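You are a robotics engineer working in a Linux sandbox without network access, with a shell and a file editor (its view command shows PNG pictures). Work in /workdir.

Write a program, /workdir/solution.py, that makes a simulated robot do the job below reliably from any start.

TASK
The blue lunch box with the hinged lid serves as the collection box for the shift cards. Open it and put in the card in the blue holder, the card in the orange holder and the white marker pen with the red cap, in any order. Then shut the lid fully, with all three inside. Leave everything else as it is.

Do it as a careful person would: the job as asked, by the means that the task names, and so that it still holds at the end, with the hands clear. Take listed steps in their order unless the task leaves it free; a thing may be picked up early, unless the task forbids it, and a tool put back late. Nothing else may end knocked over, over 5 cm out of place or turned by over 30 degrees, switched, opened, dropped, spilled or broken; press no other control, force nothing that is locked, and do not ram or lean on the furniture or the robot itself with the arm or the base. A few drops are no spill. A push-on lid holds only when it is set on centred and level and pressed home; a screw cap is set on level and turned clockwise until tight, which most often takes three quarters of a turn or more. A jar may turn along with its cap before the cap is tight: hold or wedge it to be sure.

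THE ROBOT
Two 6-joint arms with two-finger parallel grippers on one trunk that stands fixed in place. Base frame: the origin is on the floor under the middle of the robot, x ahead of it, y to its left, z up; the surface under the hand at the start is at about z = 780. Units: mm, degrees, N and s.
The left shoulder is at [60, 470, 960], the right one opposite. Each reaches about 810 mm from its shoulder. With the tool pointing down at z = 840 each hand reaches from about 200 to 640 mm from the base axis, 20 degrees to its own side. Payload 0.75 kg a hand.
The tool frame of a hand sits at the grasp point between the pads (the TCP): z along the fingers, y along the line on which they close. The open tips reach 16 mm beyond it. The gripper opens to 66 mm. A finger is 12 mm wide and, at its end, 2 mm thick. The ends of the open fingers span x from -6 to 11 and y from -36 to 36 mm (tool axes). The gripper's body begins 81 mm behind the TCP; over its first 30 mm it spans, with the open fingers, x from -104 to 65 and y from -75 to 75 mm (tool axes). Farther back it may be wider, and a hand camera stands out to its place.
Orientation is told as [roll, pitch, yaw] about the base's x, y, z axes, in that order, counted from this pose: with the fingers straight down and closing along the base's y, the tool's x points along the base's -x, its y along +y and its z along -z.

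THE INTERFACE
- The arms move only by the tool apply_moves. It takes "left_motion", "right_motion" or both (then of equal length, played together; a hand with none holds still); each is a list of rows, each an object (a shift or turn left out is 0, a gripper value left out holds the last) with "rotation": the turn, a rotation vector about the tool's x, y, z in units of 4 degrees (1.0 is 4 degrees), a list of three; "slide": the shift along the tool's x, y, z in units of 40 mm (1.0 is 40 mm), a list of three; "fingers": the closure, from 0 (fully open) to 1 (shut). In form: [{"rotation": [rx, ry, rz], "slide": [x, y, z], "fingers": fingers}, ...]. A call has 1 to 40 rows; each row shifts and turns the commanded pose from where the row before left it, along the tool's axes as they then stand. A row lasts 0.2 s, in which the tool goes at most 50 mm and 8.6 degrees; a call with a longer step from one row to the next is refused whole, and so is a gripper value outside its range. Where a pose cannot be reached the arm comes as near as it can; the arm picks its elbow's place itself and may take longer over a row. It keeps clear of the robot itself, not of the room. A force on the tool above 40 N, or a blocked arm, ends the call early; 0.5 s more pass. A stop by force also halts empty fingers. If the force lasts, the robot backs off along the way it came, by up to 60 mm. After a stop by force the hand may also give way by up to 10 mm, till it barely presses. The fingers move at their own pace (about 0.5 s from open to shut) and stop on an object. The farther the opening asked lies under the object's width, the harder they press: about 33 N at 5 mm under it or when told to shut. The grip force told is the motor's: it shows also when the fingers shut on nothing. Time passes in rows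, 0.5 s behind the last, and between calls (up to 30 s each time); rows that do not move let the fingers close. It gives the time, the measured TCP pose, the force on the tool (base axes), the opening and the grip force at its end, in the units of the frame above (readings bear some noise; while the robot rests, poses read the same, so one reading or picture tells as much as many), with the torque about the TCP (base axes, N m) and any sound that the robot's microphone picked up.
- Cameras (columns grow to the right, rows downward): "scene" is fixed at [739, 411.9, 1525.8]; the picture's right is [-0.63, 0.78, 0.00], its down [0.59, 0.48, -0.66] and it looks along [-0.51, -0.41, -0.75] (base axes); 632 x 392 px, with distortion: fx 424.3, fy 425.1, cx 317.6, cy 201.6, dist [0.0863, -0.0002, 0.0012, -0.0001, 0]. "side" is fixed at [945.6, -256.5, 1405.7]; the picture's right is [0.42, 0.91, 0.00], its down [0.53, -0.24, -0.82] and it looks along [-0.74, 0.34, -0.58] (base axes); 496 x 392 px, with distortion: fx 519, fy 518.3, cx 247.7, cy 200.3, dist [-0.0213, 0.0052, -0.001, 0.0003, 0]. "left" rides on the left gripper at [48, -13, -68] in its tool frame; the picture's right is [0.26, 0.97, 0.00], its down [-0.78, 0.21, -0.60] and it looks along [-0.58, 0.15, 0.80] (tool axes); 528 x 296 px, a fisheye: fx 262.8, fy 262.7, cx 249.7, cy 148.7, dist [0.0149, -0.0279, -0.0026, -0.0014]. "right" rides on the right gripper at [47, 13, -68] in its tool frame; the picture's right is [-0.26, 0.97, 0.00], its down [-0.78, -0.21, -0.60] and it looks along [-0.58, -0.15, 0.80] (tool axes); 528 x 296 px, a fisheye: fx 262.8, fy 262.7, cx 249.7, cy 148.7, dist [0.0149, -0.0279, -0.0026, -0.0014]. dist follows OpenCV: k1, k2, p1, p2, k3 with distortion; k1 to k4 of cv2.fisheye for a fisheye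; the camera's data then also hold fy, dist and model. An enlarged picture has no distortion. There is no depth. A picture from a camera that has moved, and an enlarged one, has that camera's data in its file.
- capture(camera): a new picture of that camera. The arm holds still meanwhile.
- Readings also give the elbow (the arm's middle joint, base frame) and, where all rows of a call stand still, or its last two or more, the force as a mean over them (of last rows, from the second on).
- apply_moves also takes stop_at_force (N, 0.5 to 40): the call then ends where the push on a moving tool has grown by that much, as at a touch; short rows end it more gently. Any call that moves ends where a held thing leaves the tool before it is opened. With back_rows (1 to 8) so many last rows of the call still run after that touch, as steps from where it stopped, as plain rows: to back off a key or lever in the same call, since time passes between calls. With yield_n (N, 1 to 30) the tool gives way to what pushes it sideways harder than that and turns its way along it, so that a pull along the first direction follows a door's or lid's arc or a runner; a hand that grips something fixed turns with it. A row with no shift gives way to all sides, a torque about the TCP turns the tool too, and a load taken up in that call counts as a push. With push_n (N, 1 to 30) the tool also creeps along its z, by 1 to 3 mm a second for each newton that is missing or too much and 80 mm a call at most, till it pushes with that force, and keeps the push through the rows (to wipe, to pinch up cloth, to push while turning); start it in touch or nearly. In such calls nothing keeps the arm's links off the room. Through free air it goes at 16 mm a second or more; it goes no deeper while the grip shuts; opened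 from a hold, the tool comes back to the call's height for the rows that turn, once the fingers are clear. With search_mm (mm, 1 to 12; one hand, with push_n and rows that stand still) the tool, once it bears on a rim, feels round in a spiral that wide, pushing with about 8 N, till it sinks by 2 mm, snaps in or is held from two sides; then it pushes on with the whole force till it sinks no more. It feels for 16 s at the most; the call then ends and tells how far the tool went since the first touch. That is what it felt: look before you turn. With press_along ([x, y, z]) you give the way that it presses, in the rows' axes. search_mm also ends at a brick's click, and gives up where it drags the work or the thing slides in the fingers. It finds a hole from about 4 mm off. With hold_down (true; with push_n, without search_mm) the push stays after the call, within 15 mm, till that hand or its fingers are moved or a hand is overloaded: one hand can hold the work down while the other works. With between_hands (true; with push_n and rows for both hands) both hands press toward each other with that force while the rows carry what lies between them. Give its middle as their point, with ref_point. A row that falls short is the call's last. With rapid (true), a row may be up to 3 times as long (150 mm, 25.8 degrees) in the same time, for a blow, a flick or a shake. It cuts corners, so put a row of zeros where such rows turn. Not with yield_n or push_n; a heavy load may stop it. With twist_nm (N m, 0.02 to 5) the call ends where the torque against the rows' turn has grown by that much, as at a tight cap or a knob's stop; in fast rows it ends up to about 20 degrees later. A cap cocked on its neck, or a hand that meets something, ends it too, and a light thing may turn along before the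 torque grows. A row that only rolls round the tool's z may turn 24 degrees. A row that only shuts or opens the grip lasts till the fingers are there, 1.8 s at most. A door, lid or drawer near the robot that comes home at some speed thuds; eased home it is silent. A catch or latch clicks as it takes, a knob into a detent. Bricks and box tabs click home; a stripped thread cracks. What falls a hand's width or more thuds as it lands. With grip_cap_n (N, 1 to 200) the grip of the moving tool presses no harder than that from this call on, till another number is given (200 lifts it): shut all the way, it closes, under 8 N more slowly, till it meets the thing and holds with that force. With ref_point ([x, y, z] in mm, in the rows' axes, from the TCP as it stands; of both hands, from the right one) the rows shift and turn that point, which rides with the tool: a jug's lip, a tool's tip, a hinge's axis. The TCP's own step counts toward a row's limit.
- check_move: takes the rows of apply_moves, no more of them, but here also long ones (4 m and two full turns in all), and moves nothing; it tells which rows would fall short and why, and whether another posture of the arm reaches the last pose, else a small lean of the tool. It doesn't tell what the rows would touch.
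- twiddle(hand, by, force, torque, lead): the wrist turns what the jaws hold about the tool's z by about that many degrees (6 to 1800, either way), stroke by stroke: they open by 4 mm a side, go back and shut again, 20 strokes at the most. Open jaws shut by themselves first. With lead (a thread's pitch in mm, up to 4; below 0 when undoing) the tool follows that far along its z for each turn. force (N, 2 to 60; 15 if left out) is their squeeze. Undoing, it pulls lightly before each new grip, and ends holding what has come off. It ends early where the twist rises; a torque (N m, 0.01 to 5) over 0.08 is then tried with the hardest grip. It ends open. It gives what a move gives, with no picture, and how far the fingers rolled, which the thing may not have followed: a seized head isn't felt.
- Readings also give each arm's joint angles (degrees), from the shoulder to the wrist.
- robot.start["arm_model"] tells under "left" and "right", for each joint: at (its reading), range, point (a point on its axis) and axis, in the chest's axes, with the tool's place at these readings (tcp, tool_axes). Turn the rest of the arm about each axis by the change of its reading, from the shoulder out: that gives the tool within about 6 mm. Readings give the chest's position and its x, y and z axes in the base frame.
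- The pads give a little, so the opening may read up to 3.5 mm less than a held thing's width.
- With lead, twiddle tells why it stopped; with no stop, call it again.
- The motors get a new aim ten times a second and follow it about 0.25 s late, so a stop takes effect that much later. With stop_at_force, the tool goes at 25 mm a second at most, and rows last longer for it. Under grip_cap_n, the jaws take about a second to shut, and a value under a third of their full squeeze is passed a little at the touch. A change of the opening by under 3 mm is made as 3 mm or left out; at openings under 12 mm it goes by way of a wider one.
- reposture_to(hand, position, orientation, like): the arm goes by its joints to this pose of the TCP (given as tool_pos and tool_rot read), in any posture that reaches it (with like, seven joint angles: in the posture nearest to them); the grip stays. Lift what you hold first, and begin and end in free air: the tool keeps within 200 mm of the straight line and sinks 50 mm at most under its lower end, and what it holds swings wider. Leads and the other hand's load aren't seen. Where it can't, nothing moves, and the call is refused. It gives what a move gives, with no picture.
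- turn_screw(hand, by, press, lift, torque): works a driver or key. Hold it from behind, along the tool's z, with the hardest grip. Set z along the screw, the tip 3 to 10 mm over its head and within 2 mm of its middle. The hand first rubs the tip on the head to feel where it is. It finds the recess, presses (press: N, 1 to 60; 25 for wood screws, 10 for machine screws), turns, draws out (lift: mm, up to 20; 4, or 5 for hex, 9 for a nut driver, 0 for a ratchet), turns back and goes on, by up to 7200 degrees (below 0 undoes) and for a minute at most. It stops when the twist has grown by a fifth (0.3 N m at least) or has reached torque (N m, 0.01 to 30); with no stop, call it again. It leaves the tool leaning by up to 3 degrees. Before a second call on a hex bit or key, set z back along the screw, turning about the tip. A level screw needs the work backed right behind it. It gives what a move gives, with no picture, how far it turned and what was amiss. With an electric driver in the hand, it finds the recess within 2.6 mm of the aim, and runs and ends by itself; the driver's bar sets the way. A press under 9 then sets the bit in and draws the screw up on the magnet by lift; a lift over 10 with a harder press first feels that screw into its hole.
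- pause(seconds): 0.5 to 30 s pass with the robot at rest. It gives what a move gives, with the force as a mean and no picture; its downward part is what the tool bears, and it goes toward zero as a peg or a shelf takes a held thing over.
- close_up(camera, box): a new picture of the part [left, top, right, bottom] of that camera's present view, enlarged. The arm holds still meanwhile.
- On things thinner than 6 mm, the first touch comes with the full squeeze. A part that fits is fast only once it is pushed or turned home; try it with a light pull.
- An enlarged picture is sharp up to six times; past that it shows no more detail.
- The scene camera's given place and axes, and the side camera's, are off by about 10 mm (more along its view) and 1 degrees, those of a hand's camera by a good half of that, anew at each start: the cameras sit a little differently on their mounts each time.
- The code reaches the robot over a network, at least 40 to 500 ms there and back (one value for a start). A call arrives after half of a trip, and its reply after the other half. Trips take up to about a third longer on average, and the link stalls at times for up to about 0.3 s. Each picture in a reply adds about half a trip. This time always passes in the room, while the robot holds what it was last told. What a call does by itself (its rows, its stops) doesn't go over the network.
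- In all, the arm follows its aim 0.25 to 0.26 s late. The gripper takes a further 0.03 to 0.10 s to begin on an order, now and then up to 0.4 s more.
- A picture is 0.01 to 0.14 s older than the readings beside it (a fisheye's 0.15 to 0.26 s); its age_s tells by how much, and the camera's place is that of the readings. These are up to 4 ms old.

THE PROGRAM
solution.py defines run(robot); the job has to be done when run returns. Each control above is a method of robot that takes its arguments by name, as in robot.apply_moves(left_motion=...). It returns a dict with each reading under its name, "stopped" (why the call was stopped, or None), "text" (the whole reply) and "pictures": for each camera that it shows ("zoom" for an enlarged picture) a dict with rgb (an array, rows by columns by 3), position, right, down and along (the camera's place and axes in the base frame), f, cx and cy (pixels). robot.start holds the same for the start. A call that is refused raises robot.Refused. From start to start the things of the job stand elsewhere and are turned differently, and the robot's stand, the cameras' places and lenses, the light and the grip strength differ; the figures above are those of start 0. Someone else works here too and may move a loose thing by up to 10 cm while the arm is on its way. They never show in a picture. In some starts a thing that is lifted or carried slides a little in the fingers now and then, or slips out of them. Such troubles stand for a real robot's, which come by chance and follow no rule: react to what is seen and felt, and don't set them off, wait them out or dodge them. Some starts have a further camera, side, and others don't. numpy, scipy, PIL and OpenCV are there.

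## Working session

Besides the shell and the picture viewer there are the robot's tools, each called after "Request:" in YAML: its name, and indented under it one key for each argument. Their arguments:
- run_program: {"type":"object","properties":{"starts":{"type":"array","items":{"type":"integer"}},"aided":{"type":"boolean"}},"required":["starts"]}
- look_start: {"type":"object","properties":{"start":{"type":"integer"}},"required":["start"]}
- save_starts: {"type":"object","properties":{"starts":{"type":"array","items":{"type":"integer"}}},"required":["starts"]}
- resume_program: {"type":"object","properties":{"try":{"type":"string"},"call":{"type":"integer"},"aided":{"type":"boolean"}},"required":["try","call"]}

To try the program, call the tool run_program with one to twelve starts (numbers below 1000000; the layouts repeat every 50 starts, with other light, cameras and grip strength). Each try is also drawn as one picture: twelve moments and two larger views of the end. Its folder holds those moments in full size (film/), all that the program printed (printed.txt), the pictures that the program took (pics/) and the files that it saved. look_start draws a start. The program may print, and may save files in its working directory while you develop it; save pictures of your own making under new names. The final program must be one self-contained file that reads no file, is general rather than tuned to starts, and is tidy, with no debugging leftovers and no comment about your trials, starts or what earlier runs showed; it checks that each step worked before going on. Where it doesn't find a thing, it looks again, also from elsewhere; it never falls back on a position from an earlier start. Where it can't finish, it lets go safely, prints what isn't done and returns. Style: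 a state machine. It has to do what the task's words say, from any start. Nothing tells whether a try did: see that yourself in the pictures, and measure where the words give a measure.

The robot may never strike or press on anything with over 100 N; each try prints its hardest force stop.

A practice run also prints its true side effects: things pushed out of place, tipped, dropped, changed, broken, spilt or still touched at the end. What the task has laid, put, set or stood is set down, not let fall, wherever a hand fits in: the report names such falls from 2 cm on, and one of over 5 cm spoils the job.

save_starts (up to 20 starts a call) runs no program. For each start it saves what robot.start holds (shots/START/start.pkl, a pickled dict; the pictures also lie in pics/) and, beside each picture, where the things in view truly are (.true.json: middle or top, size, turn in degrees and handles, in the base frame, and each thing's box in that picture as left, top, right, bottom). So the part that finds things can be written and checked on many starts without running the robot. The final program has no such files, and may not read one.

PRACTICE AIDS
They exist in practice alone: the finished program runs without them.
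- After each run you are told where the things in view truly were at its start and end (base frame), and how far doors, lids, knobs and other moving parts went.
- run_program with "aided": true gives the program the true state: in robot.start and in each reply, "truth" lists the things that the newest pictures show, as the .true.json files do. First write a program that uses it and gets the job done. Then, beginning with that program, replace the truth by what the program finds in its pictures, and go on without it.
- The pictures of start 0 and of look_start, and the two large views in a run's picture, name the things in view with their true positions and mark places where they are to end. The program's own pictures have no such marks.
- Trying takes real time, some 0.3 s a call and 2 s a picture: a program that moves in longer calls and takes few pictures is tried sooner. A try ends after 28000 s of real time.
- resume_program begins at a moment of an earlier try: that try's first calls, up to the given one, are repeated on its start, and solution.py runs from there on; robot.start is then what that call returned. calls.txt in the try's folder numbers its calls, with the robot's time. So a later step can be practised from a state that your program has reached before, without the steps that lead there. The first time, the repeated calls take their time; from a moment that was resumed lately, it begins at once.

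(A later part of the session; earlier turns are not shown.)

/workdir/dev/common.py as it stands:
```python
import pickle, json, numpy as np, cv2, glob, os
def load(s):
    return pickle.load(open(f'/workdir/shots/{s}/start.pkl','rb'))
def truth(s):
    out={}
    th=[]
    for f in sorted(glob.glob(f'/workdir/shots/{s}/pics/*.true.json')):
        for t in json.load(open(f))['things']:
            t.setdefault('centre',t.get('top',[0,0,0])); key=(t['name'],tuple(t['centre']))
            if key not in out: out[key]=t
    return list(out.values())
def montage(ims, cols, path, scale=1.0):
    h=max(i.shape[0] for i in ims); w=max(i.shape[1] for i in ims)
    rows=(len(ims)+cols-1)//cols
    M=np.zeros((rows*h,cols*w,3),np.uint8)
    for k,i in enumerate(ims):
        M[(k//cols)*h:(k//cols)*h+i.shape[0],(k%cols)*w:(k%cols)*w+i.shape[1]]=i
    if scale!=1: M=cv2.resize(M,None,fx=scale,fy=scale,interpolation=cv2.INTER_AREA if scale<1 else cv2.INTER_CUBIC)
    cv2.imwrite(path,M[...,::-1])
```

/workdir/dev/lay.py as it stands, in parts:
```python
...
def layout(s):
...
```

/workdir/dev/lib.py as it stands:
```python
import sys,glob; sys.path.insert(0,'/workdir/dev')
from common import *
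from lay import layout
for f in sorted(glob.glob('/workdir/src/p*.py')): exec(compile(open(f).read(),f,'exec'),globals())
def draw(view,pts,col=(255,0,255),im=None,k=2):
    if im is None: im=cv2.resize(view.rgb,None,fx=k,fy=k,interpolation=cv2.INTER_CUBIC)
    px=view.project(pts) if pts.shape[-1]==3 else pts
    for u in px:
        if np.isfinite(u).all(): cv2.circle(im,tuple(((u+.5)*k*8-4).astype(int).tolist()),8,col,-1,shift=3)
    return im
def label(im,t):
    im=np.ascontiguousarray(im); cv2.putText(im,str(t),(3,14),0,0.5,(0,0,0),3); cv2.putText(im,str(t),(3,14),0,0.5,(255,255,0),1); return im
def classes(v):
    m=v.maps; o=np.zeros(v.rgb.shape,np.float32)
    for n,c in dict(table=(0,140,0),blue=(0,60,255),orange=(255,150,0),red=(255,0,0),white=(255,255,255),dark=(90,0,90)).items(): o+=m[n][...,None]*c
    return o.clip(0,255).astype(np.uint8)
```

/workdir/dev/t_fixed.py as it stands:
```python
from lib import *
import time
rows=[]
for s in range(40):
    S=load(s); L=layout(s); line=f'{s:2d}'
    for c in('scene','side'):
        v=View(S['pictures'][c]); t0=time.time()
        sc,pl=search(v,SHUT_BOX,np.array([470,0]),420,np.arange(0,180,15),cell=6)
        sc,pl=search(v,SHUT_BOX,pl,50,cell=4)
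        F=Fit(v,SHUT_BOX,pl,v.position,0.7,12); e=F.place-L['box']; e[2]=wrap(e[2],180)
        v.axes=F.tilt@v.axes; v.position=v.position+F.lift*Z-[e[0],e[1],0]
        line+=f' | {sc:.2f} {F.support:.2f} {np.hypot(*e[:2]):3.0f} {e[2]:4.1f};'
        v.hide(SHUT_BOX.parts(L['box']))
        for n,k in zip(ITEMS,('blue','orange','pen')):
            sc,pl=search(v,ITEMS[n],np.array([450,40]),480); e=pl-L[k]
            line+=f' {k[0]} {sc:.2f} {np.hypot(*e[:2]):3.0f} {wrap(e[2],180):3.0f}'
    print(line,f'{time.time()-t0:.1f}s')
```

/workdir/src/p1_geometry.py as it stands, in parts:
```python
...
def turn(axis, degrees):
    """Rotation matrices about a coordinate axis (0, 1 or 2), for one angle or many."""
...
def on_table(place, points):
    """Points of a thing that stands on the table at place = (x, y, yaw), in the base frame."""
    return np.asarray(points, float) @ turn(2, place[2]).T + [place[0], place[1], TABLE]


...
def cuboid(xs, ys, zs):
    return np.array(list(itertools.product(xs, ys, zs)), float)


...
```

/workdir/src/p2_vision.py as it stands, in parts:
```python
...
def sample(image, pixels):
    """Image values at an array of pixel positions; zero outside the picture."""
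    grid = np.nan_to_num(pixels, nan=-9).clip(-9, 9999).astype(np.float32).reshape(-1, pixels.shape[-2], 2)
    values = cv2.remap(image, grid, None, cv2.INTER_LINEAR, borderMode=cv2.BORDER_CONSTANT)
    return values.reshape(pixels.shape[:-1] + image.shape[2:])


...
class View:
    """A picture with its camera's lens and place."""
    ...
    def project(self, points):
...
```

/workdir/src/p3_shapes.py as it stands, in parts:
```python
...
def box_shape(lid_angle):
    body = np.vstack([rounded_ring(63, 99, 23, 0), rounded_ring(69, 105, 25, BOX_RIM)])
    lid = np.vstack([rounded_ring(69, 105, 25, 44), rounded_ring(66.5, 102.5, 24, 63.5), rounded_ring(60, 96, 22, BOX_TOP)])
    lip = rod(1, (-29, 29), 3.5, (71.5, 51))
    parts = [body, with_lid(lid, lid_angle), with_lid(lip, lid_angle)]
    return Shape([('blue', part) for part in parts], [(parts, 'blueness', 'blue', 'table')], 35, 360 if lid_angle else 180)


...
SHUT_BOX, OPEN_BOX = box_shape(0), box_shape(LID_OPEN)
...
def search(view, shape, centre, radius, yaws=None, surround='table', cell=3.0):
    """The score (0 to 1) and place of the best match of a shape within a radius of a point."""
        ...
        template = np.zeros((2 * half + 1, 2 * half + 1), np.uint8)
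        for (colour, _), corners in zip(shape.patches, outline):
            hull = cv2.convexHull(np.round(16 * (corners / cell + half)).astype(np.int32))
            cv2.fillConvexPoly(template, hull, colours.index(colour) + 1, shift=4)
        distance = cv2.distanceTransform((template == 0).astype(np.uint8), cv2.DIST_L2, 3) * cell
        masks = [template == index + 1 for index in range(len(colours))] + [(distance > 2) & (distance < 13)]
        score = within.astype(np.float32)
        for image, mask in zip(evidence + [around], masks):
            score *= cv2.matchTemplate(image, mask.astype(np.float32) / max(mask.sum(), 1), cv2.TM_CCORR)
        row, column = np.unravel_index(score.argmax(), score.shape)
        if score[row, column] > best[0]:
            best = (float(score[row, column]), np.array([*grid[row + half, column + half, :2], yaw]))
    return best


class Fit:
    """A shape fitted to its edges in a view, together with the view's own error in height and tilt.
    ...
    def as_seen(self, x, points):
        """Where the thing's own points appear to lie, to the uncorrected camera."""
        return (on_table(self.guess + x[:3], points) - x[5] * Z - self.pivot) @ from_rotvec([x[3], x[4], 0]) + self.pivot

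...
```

```bash
cd /workdir; sed -i 's|mask.astype(np.float32) / max(mask.sum(), 1)|np.float32(mask / max(mask.sum(), 1))|' src/p3_shapes.py; cd dev; python t_fixed.py
```

```text
 0 | 0.84 0.87  14 -0.3; b 0.69   6   3 o 0.66   5  -0 p 0.54   4  -2 | 0.88 0.94   6  0.2; b 0.58   6   3 o 0.32   8  -0 p 0.57  10  -2 1.1s
 1 | 0.86 1.00   7  0.4; b 0.71   4   2 o 0.67   6   2 p 0.50   2   1 | 0.73 0.80  11 -0.0; b 0.57   5   2 o 0.64   1   2 p 0.37  11   1 1.2s
 2 | 0.55 0.80  31  0.3; b 0.66   4  -0 o 0.63  10   2 p 0.63   7   3 | 0.56 0.71  19  0.8; b 0.19   9  -0 o 0.65   1   2 p 0.56   3  -4 1.2s
 3 | 0.73 0.86   4 -0.5; b 0.74   5  -0 o 0.65   4   5 p 0.65   3  -2 | 0.78 0.89  13  0.5; b 0.70   2  -0 o 0.39   7  -2 p 0.72   3  -2 0.7s
 4 | 0.75 0.80   7  0.2; b 0.54   1   3 o 0.62   7  -0 p 0.55   4  -2 | 0.71 0.91  13  0.5; b 0.55   2   3 o 0.62   6  -0 p 0.51   9  -2 0.6s
 5 | 0.59 0.82   7 -0.8; b 0.72   7  -2 o 0.29   5  -4 p 0.18 262 -12 | 0.76 0.90  12  0.5; b 0.32   6  -2 o 0.65   2   3 p 0.55   2  -4 0.8s
 6 | 0.85 1.00   6  1.2; b 0.60   1   0 o 0.63   9   2 p 0.40   6  -0 | 0.68 0.96   9  1.0; b 0.59   5   0 o 0.60   2   2 p 0.45   1  -0 0.8s
 7 | 0.74 0.93  29  0.8; b 0.53   5  -2 o 0.75   5  -2 p 0.63   6   2 | 0.67 0.83   6  0.3; b 0.38   7  -2 o 0.68   2  -2 p 0.63   6   2 0.8s
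 8 | 0.87 1.00   8  0.5; b 0.75   3   0 o 0.57   5  -4 p 0.48   2   3 | 0.81 0.72  11  0.1; b 0.66   5   0 o 0.64   3   4 p 0.40   2   3 0.7s
 9 | 0.54 0.68   8  0.2; b 0.72   5   4 o 0.39   4   0 p 0.66   1   4 | 0.77 0.83  10 -0.1; b 0.64   4   4 o 0.40   6   0 p 0.47   4   4 0.9s
10 | 0.85 0.97  29 -0.2; b 0.70   8   0 o 0.62  12  -1 p 0.33  10  -1 | 0.72 0.66   6  0.1; b 0.72   4   0 o 0.59   3  -1 p 0.70   4  -1 0.6s
11 | 0.82 0.99  13 -0.4; b 0.74   3  -4 o 0.62   9  -4 p 0.57   3  -4 | 0.80 0.93  10  0.4; b 0.56   4  -4 o 0.65   5   3 p 0.44   3  -4 1.0s
12 | 0.55 0.69   1  0.8; b 0.20   7   2 o 0.68   2  -2 p 0.46   9   2 | 0.86 0.99  10  0.4; b 0.51   3   2 o 0.64   7  -2 p 0.61   4   2 0.6s
13 | 0.73 0.90  41  0.9; b 0.66   2   4 o 0.47   7  -6 p 0.53   9  -0 | 0.78 0.91   7  0.4; b 0.67   6  -3 o 0.34   4   1 p 0.67   5  -0 0.9s
14 | 0.87 1.00  14  0.3; b 0.71   1   3 o 0.63   2  -1 p 0.68   4  -2 | 0.78 0.66   5  0.4; b 0.68   2   3 o 0.70   2  -1 p 0.59   4  -2 1.1s
15 | 0.88 1.00  15 -0.5; b 0.68   5   4 o 0.69   3  -2 p 0.55   4  -2 | 0.72 1.00  25 -0.4; b 0.61   5   4 o 0.65   2  -2 p 0.42   3  -2 0.6s
16 | 0.78 0.88  13  0.1; b 0.69   2   2 o 0.70   8   2 p 0.61   2  -1 | 0.73 0.83  14 -0.1; b 0.68   4   2 o 0.77   1   2 p 0.56   5  -1 0.7s
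17 | 0.76 0.77  16  0.7; b 0.42   1   2 o 0.68   6  -2 p 0.49   7   1 | 0.74 0.97   8 -0.6; b 0.41   4   2 o 0.59   5  -2 p 0.42   6   1 0.7s
18 | 0.75 0.93  19 -0.8; b 0.54   9  -2 o 0.58   1   3 p 0.46   4  -4 | 0.70 0.93   6  0.0; b 0.54   4  -2 o 0.56   4   3 p 0.31   5  -4 0.7s
19 | 0.69 0.85   8  0.3; b 0.65   4   2 o 0.41   5   0 p 0.43   8  -1 | 0.85 1.00   7 -0.9; b 0.62   8   2 o 0.63   3   0 p 0.63   2  -1 0.6s
20 | 0.82 0.96  19 -0.0; b 0.67   2  -2 o 0.55   4   4 p 0.58   6  -3 | 0.69 0.97   4 -0.2; b 0.55   5  -2 o 0.49   4   4 p 0.48   5  -3 0.7s
21 | 0.85 0.85  11  0.3; b 0.68   5   2 o 0.63   2  -3 p 0.63   2  -2 | 0.80 0.95  12 -0.2; b 0.73   4   2 o 0.66   2  -3 p 0.54   1  -2 0.8s
22 | 0.91 0.99   7  0.3; b 0.75   1   2 o 0.75   6   2 p 0.64   3  -2 | 0.75 1.00  10  0.1; b 0.66   4   2 o 0.64   6   2 p 0.59   3  -2 0.8s
23 | 0.86 0.98   7 -0.1; b 0.67   4   0 o 0.62   5  -4 p 0.68   2   0 | 0.70 0.71  11  0.3; b 0.69   1   0 o 0.60   7   4 p 0.68   3   0 1.2s
24 | 0.52 0.82   3  0.8; b 0.69   1   4 o 0.72   4   1 p 0.28   5   1 | 0.60 0.82  13  0.4; b 0.51   4   4 o 0.77   4   1 p 0.20  63   1 0.9s
25 | 0.67 0.96  14  0.4; b 0.53   5   0 o 0.57   5  -2 p 0.57   6  -2 | 0.68 0.75   3 -0.1; b 0.42   8   0 o 0.67   2  -2 p 0.35   1  -2 0.9s
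26 | 0.82 0.83   5 -0.4; b 0.71   6   2 o 0.68   1  -4 p 0.65   4  -1 | 0.76 0.99   4 -0.4; b 0.69   4   2 o 0.62   4   4 p 0.60   4  -1 1.1s
27 | 0.82 0.95  16  0.9; b 0.69   2  -0 o 0.67   3   2 p 0.63   4  -2 | 0.85 0.99   9  0.6; b 0.67   6  -0 o 0.67   3   2 p 0.54   6  -2 1.1s
28 | 0.81 0.98  12 -0.4; b 0.68   5   2 o 0.73   2   0 p 0.55   6   0 | 0.86 0.99  13  0.3; b 0.64   2   2 o 0.77   4   0 p 0.51   3   0 1.1s
29 | 0.83 0.97  12  1.3; b 0.57   2  -0 o 0.70   8   3 p 0.64   6  -0 | 0.65 0.95  10  0.7; b 0.29   8  -0 o 0.69   2   3 p 0.57   5  -0 1.2s
30 | 0.72 1.00   7  0.1; b 0.63   5   4 o 0.62   6  -0 p 0.62   4   1 | 0.73 0.56   3 -0.3; b 0.70   4  -4 o 0.66   4  -0 p 0.67   5   1 1.0s
31 | 0.82 0.79  19  0.4; b 0.61   3   0 o 0.63   6  -2 p 0.61   3   2 | 0.77 0.98   6 -0.1; b 0.55   5   0 o 0.66   3  -2 p 0.55   4   2 0.6s
32 | 0.78 1.00  10 -0.5; b 0.75   6  -4 o 0.65   3   2 p 0.58   4   3 | 0.67 0.58  15  0.0; b 0.61   4   4 o 0.73   2   2 p 0.48   5   3 0.6s
33 | 0.87 0.97   9 -1.3; b 0.76   8  -1 o 0.73   3  -4 p 0.47   5   1 | 0.73 0.99   3  0.9; b 0.72   3  -1 o 0.53   9   4 p 0.49   1   1 0.7s
34 | 0.82 0.99  25 -0.3; b 0.60   1  -4 o 0.64  11   0 p 0.52   3  -0 | 0.68 0.81   8  0.2; b 0.51   1   4 o 0.63   6   0 p 0.59   8  -0 0.6s
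35 | 0.82 0.95  27  0.6; b 0.71   2   0 o 0.77   5  -2 p 0.47   4  -3 | 0.77 0.79   6 -0.0; b 0.74   3   0 o 0.30   8  -2 p 0.50   7  -3 0.7s
36 | 0.66 0.95   4 -0.3; b 0.65   6   0 o 0.57   1   3 p 0.55   4   2 | 0.45 0.67  19 -0.7; b 0.49   5   0 o 0.63   1   3 p 0.62   0   2 0.6s
37 | 0.78 0.93  11  0.3; b 0.63   3   4 o 0.62  10   2 p 0.18  80 -20 | 0.56 0.64  13  0.2; b 0.39   4  -4 o 0.63   5   2 p 0.58   7   3 0.6s
38 | 0.79 0.97   8 -0.4; b 0.68   7   2 o 0.61   7  -2 p 0.33   7   0 | 0.70 0.74  26 -0.7; b 0.45   9   2 o 0.63   3  -2 p 0.47   4   0 0.6s
39 | 0.80 0.84   1  0.0; b 0.69   4  -2 o 0.25   4   0 p 0.72   5   0 | 0.81 0.96   4 -0.2; b 0.69   5  -2 o 0.63   6   0 p 0.62   5   0 0.6s
```

```bash
cd /workdir/dev; cat > t_front.py <<'E'
from lib import *
ims=[]
def strip(v,F,sx,x=72):
    y,z=np.meshgrid(np.arange(-90,90.1,.5),np.arange(62,20,-.5)); P=np.dstack([np.full(y.shape,sx*x),y,z])
    return sample(v.rgb,v.project(F.as_seen(F.x,P)))
for s in range(12):
    Z_=pickle.load(open(f'/workdir/runs/011_start{s}/zooms.pkl','rb')); row=[]
    for c in('scene','side'):
        v=View(Z_['box',c]); b=layout(s)['box']
        sc,pl=search(v,SHUT_BOX,b,50,[b[2]]); F=Fit(v,SHUT_BOX,pl,v.position,.7,12)
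        row+=[strip(v,F,1),strip(v,F,-1)]
    ims.append(np.hstack([np.pad(r,((2,2),(2,2),(0,0))) for r in row]))
montage(ims,1,'/workdir/tmp/m3.png',1.2)
E
python t_front.py
```

```text
(no output)
```

View /workdir/tmp/m3.png

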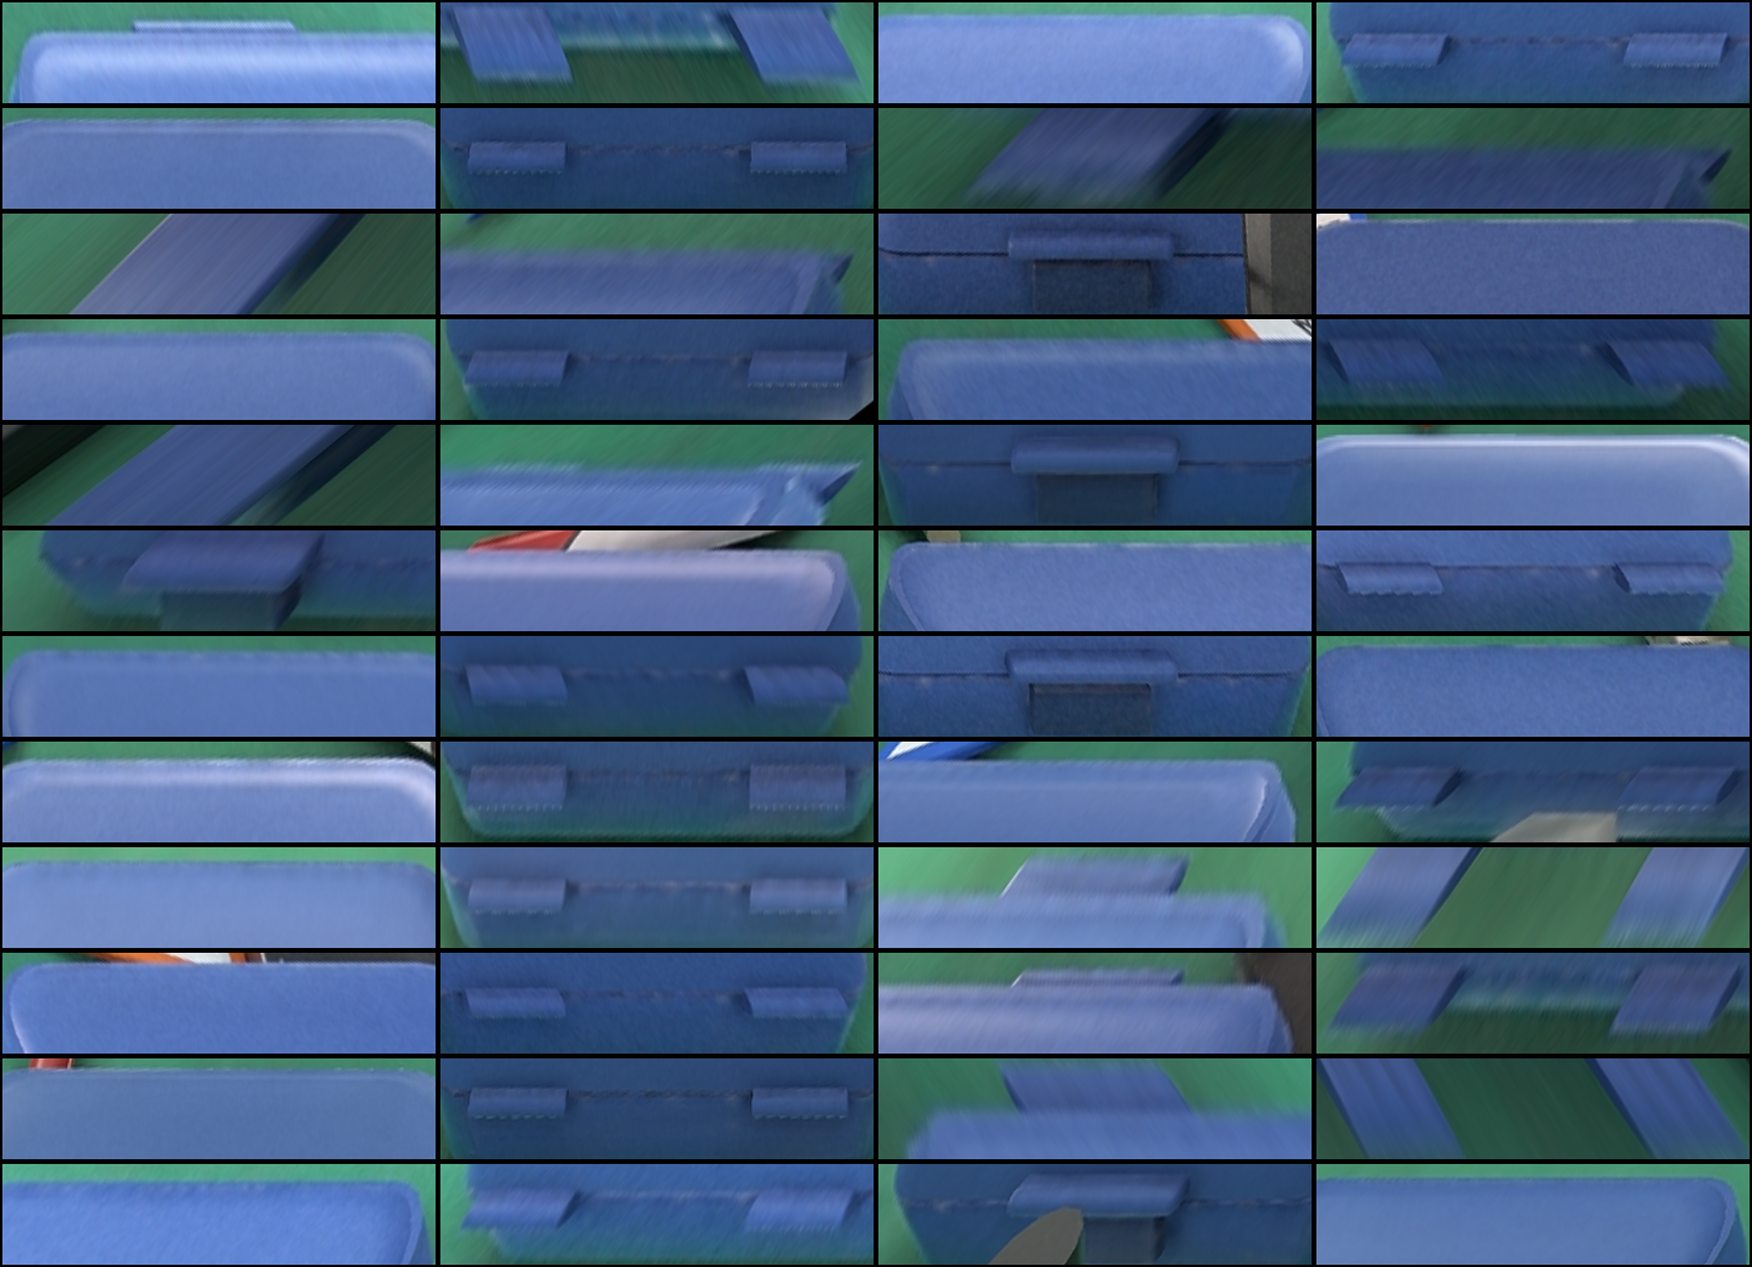

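```bash
cd /workdir; sed -i 's/rod(1, (-29, 29), 3.5, (71.5, 51))/rod(1, (-33, 33), 3.5, (71.5, 51))/' src/p3_shapes.py; cat >> src/p3_shapes.py <<'E'


def front_evidence(fit):
    """Above zero if the lip is on the fitted box's +x side and the hinges on its -x side."""
    view = fit.view
    shade = np.log(cv2.GaussianBlur(view.rgb[..., 2].astype(np.float32), (0, 0), 0.6) + 10)
    usable = (1 - view.maps['dark']) * (1 - view.maps['white']) * (1 - view.maps['red']) * view.seen

    def step(side, depth, heights, lighter, darker):
        """How much lighter one stretch of a long wall is than its neighbour, on both halves of the wall."""
        steps = []
        for half in (1, -1):
            stretches = [cuboid([side * depth], half * np.linspace(*span, 6), heights) for span in (lighter, darker)]
            pixels = view.project(fit.as_seen(fit.x, np.array(stretches)))
            if sample(usable, pixels).mean(1).min() > 0.7:
                steps.append(np.subtract(*sample(shade, pixels).mean(1)))
        return np.clip(np.mean(steps), -0.3, 0.3) if steps else 0.0

    def lip_like(side):
        lip = step(side, 73, (51, 52.5, 54), (10, 28), (42, 60))
        plate = step(side, 70.5, (30, 33, 36), (28, 35), (12, 22))
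        hinge = step(side, 72.5, (41, 43, 45), (43, 60), (28, 34))
        return lip + plate - hinge

    return lip_like(1) - lip_like(-1)
E
cd dev; cat > t_front.py <<'E'
from lib import *
def ev(p,b,hand=False):
    v=View(p); sc,pl=search(v,SHUT_BOX,b,60,[b[2]]); o=[]
    for flip in(0,180):
        F=Fit(v,SHUT_BOX,pl+[0,0,flip],v.position,4 if hand else .7,12); o.append(front_evidence(F)*(1 if flip==0 else -1))
    return '%5.2f %5.2f'%tuple(o)
for s in range(40):
    b=layout(s)['box']; S=load(s); line=f'{s:2d} '+' | '.join(ev(S['pictures'][c],b) for c in('scene','side'))
    if s<12:
        Z_=pickle.load(open(f'/workdir/runs/011_start{s}/zooms.pkl','rb')); line+='  zoom '+' | '.join(ev(Z_['box',c],b) for c in('scene','side'))
    print(line)
E
python t_front.py
```

```text
 0  0.72  0.65 |  0.14  0.14  zoom  0.71  0.71 |  0.22  0.22
 1  0.08  0.08 |  0.38  0.36  zoom  0.16  0.16 |  0.42  0.42
 2  0.31  0.31 |  0.14  0.14  zoom  0.61  0.62 |  0.14  0.14
 3  0.18  0.18 |  0.30  0.30  zoom  0.17  0.17 |  0.47  0.47
 4  0.49  0.49 |  0.18  0.18  zoom  0.77  0.77 |  0.25  0.25
 5 -0.01 -0.01 |  0.15  0.15  zoom  0.12  0.12 |  0.18  0.18
 6  0.24  0.24 |  0.16  0.17  zoom  0.29  0.29 |  0.20  0.20
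 7  0.25  0.26 |  0.15  0.15  zoom  0.30  0.31 |  0.34  0.33
 8  0.18  0.18 |  0.81  0.81  zoom  0.16  0.16 |  0.99  0.99
 9  0.15  0.15 |  0.48  0.49  zoom  0.22  0.22 |  0.63  0.50
10  0.15  0.15 |  0.85  0.85  zoom  0.10  0.10 |  1.09  1.09
11  0.26  0.26 |  0.12  0.12  zoom  0.30  0.30 |  0.22  0.22
12  0.26  0.26 |  0.19  0.19
13  0.14  0.14 |  0.18  0.18
14  0.18  0.18 |  0.71  0.70
15  0.33  0.33 |  0.06  0.06
16  0.03  0.03 |  0.58  0.59
17  0.36  0.36 |  0.16  0.16
18  0.25  0.24 |  0.55  0.55
19  0.19  0.19 |  0.15  0.15
20  0.26  0.26 |  0.17  0.16
21  0.46  0.46 |  0.12  0.12
22  0.36  0.36 |  0.19  0.19
23  0.33  0.33 |  0.02  0.02
24  0.25  0.25 |  0.11  0.11
25  0.23  0.23 |  0.69  0.69
26  0.06  0.06 |  0.22  0.22
27  0.10  0.10 |  0.25  0.25
28  0.32  0.31 |  0.09  0.09
29  0.42  0.42 |  0.21  0.21
30  0.10  0.10 |  0.72  0.80
31  0.49  0.49 |  0.04  0.05
32  0.21  0.21 |  0.83  0.84
33  0.14  0.14 |  0.06  0.06
34  0.03  0.03 | -0.02 -0.02
35  0.27  0.27 |  0.52  0.50
36  0.23  0.23 |  0.31  0.30
37  0.17  0.17 |  0.24  0.24
38  0.18  0.18 |  0.50  0.50
39  0.01  0.01 |  0.11  0.11
```

```bash
cd /workdir/dev; cat >> lib.py <<'E'
def aligned(s,c):
    S=load(s); L=layout(s); v=View(S['pictures'][c])
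    sc,pl=search(v,SHUT_BOX,L['box'],60,[L['box'][2]]); F=Fit(v,SHUT_BOX,pl,v.position,0.7,12); e=F.place-L['box']
    v.axes=F.tilt@v.axes; v.position=v.position+F.lift*Z
    Rz=turn(2,-e[2]); v.axes=Rz@v.axes; v.position=Rz@(v.position-[*F.place[:2],0])+[*L['box'][:2],0]
    return v
def wire(im,v,P,k=2,col=(255,0,255)):
    for i in range(8):
        for b in(1,2,4):
            if not i&b:
                px=v.project(np.linspace(P[i],P[i+b],10)); px=px[np.isfinite(px[:,0])]
                if len(px)>1: cv2.polylines(im,[((px+.5)*k).astype(np.int32)],False,col,1)
E
cat > t_gauge.py <<'E'
from lib import *
G=[cuboid((-90,90),(-140,75),(0,32)),cuboid((-42,42),(-25,25),(180,270)),cuboid((-12,12),(-12,12),(270,312)),cuboid((-15,15),(-125,-95),(32,320)),cuboid((-15,15),(-100,-25),(190,225))]
ims=[]
for s,c in[(4,'scene'),(25,'side'),(26,'side'),(2,'scene'),(38,'side'),(9,'scene')]:
    v=aligned(s,c); g=layout(s)['gauge']; im=cv2.resize(v.rgb,None,fx=3,fy=3,interpolation=cv2.INTER_CUBIC)
    for P in G: wire(im,v,on_table([*g,0],P),3)
    u=v.project(np.array([*g,920.]))*3; im=np.pad(im,((400,400),(400,400),(0,0))); u=u.astype(int)+400
    ims.append(im[u[1]-330:u[1]+300,u[0]-300:u[0]+300])
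montage(ims,3,'/workdir/tmp/m3.png')
ims=[]
for s,c in[(4,'scene'),(25,'side'),(26,'side'),(0,'scene'),(29,'side'),(1,'scene')]:
    v=aligned(s,c); im=v.rgb.copy(); wire(im,v,cuboid((-150,165),(-580,580),(780,833)),1); wire(im,v,cuboid((-75,-35),(-20,20),(833,1300)),1); ims.append(im)
montage(ims,3,'/workdir/tmp/m4.png')
E
python t_gauge.py
```

```text
(no output)
```

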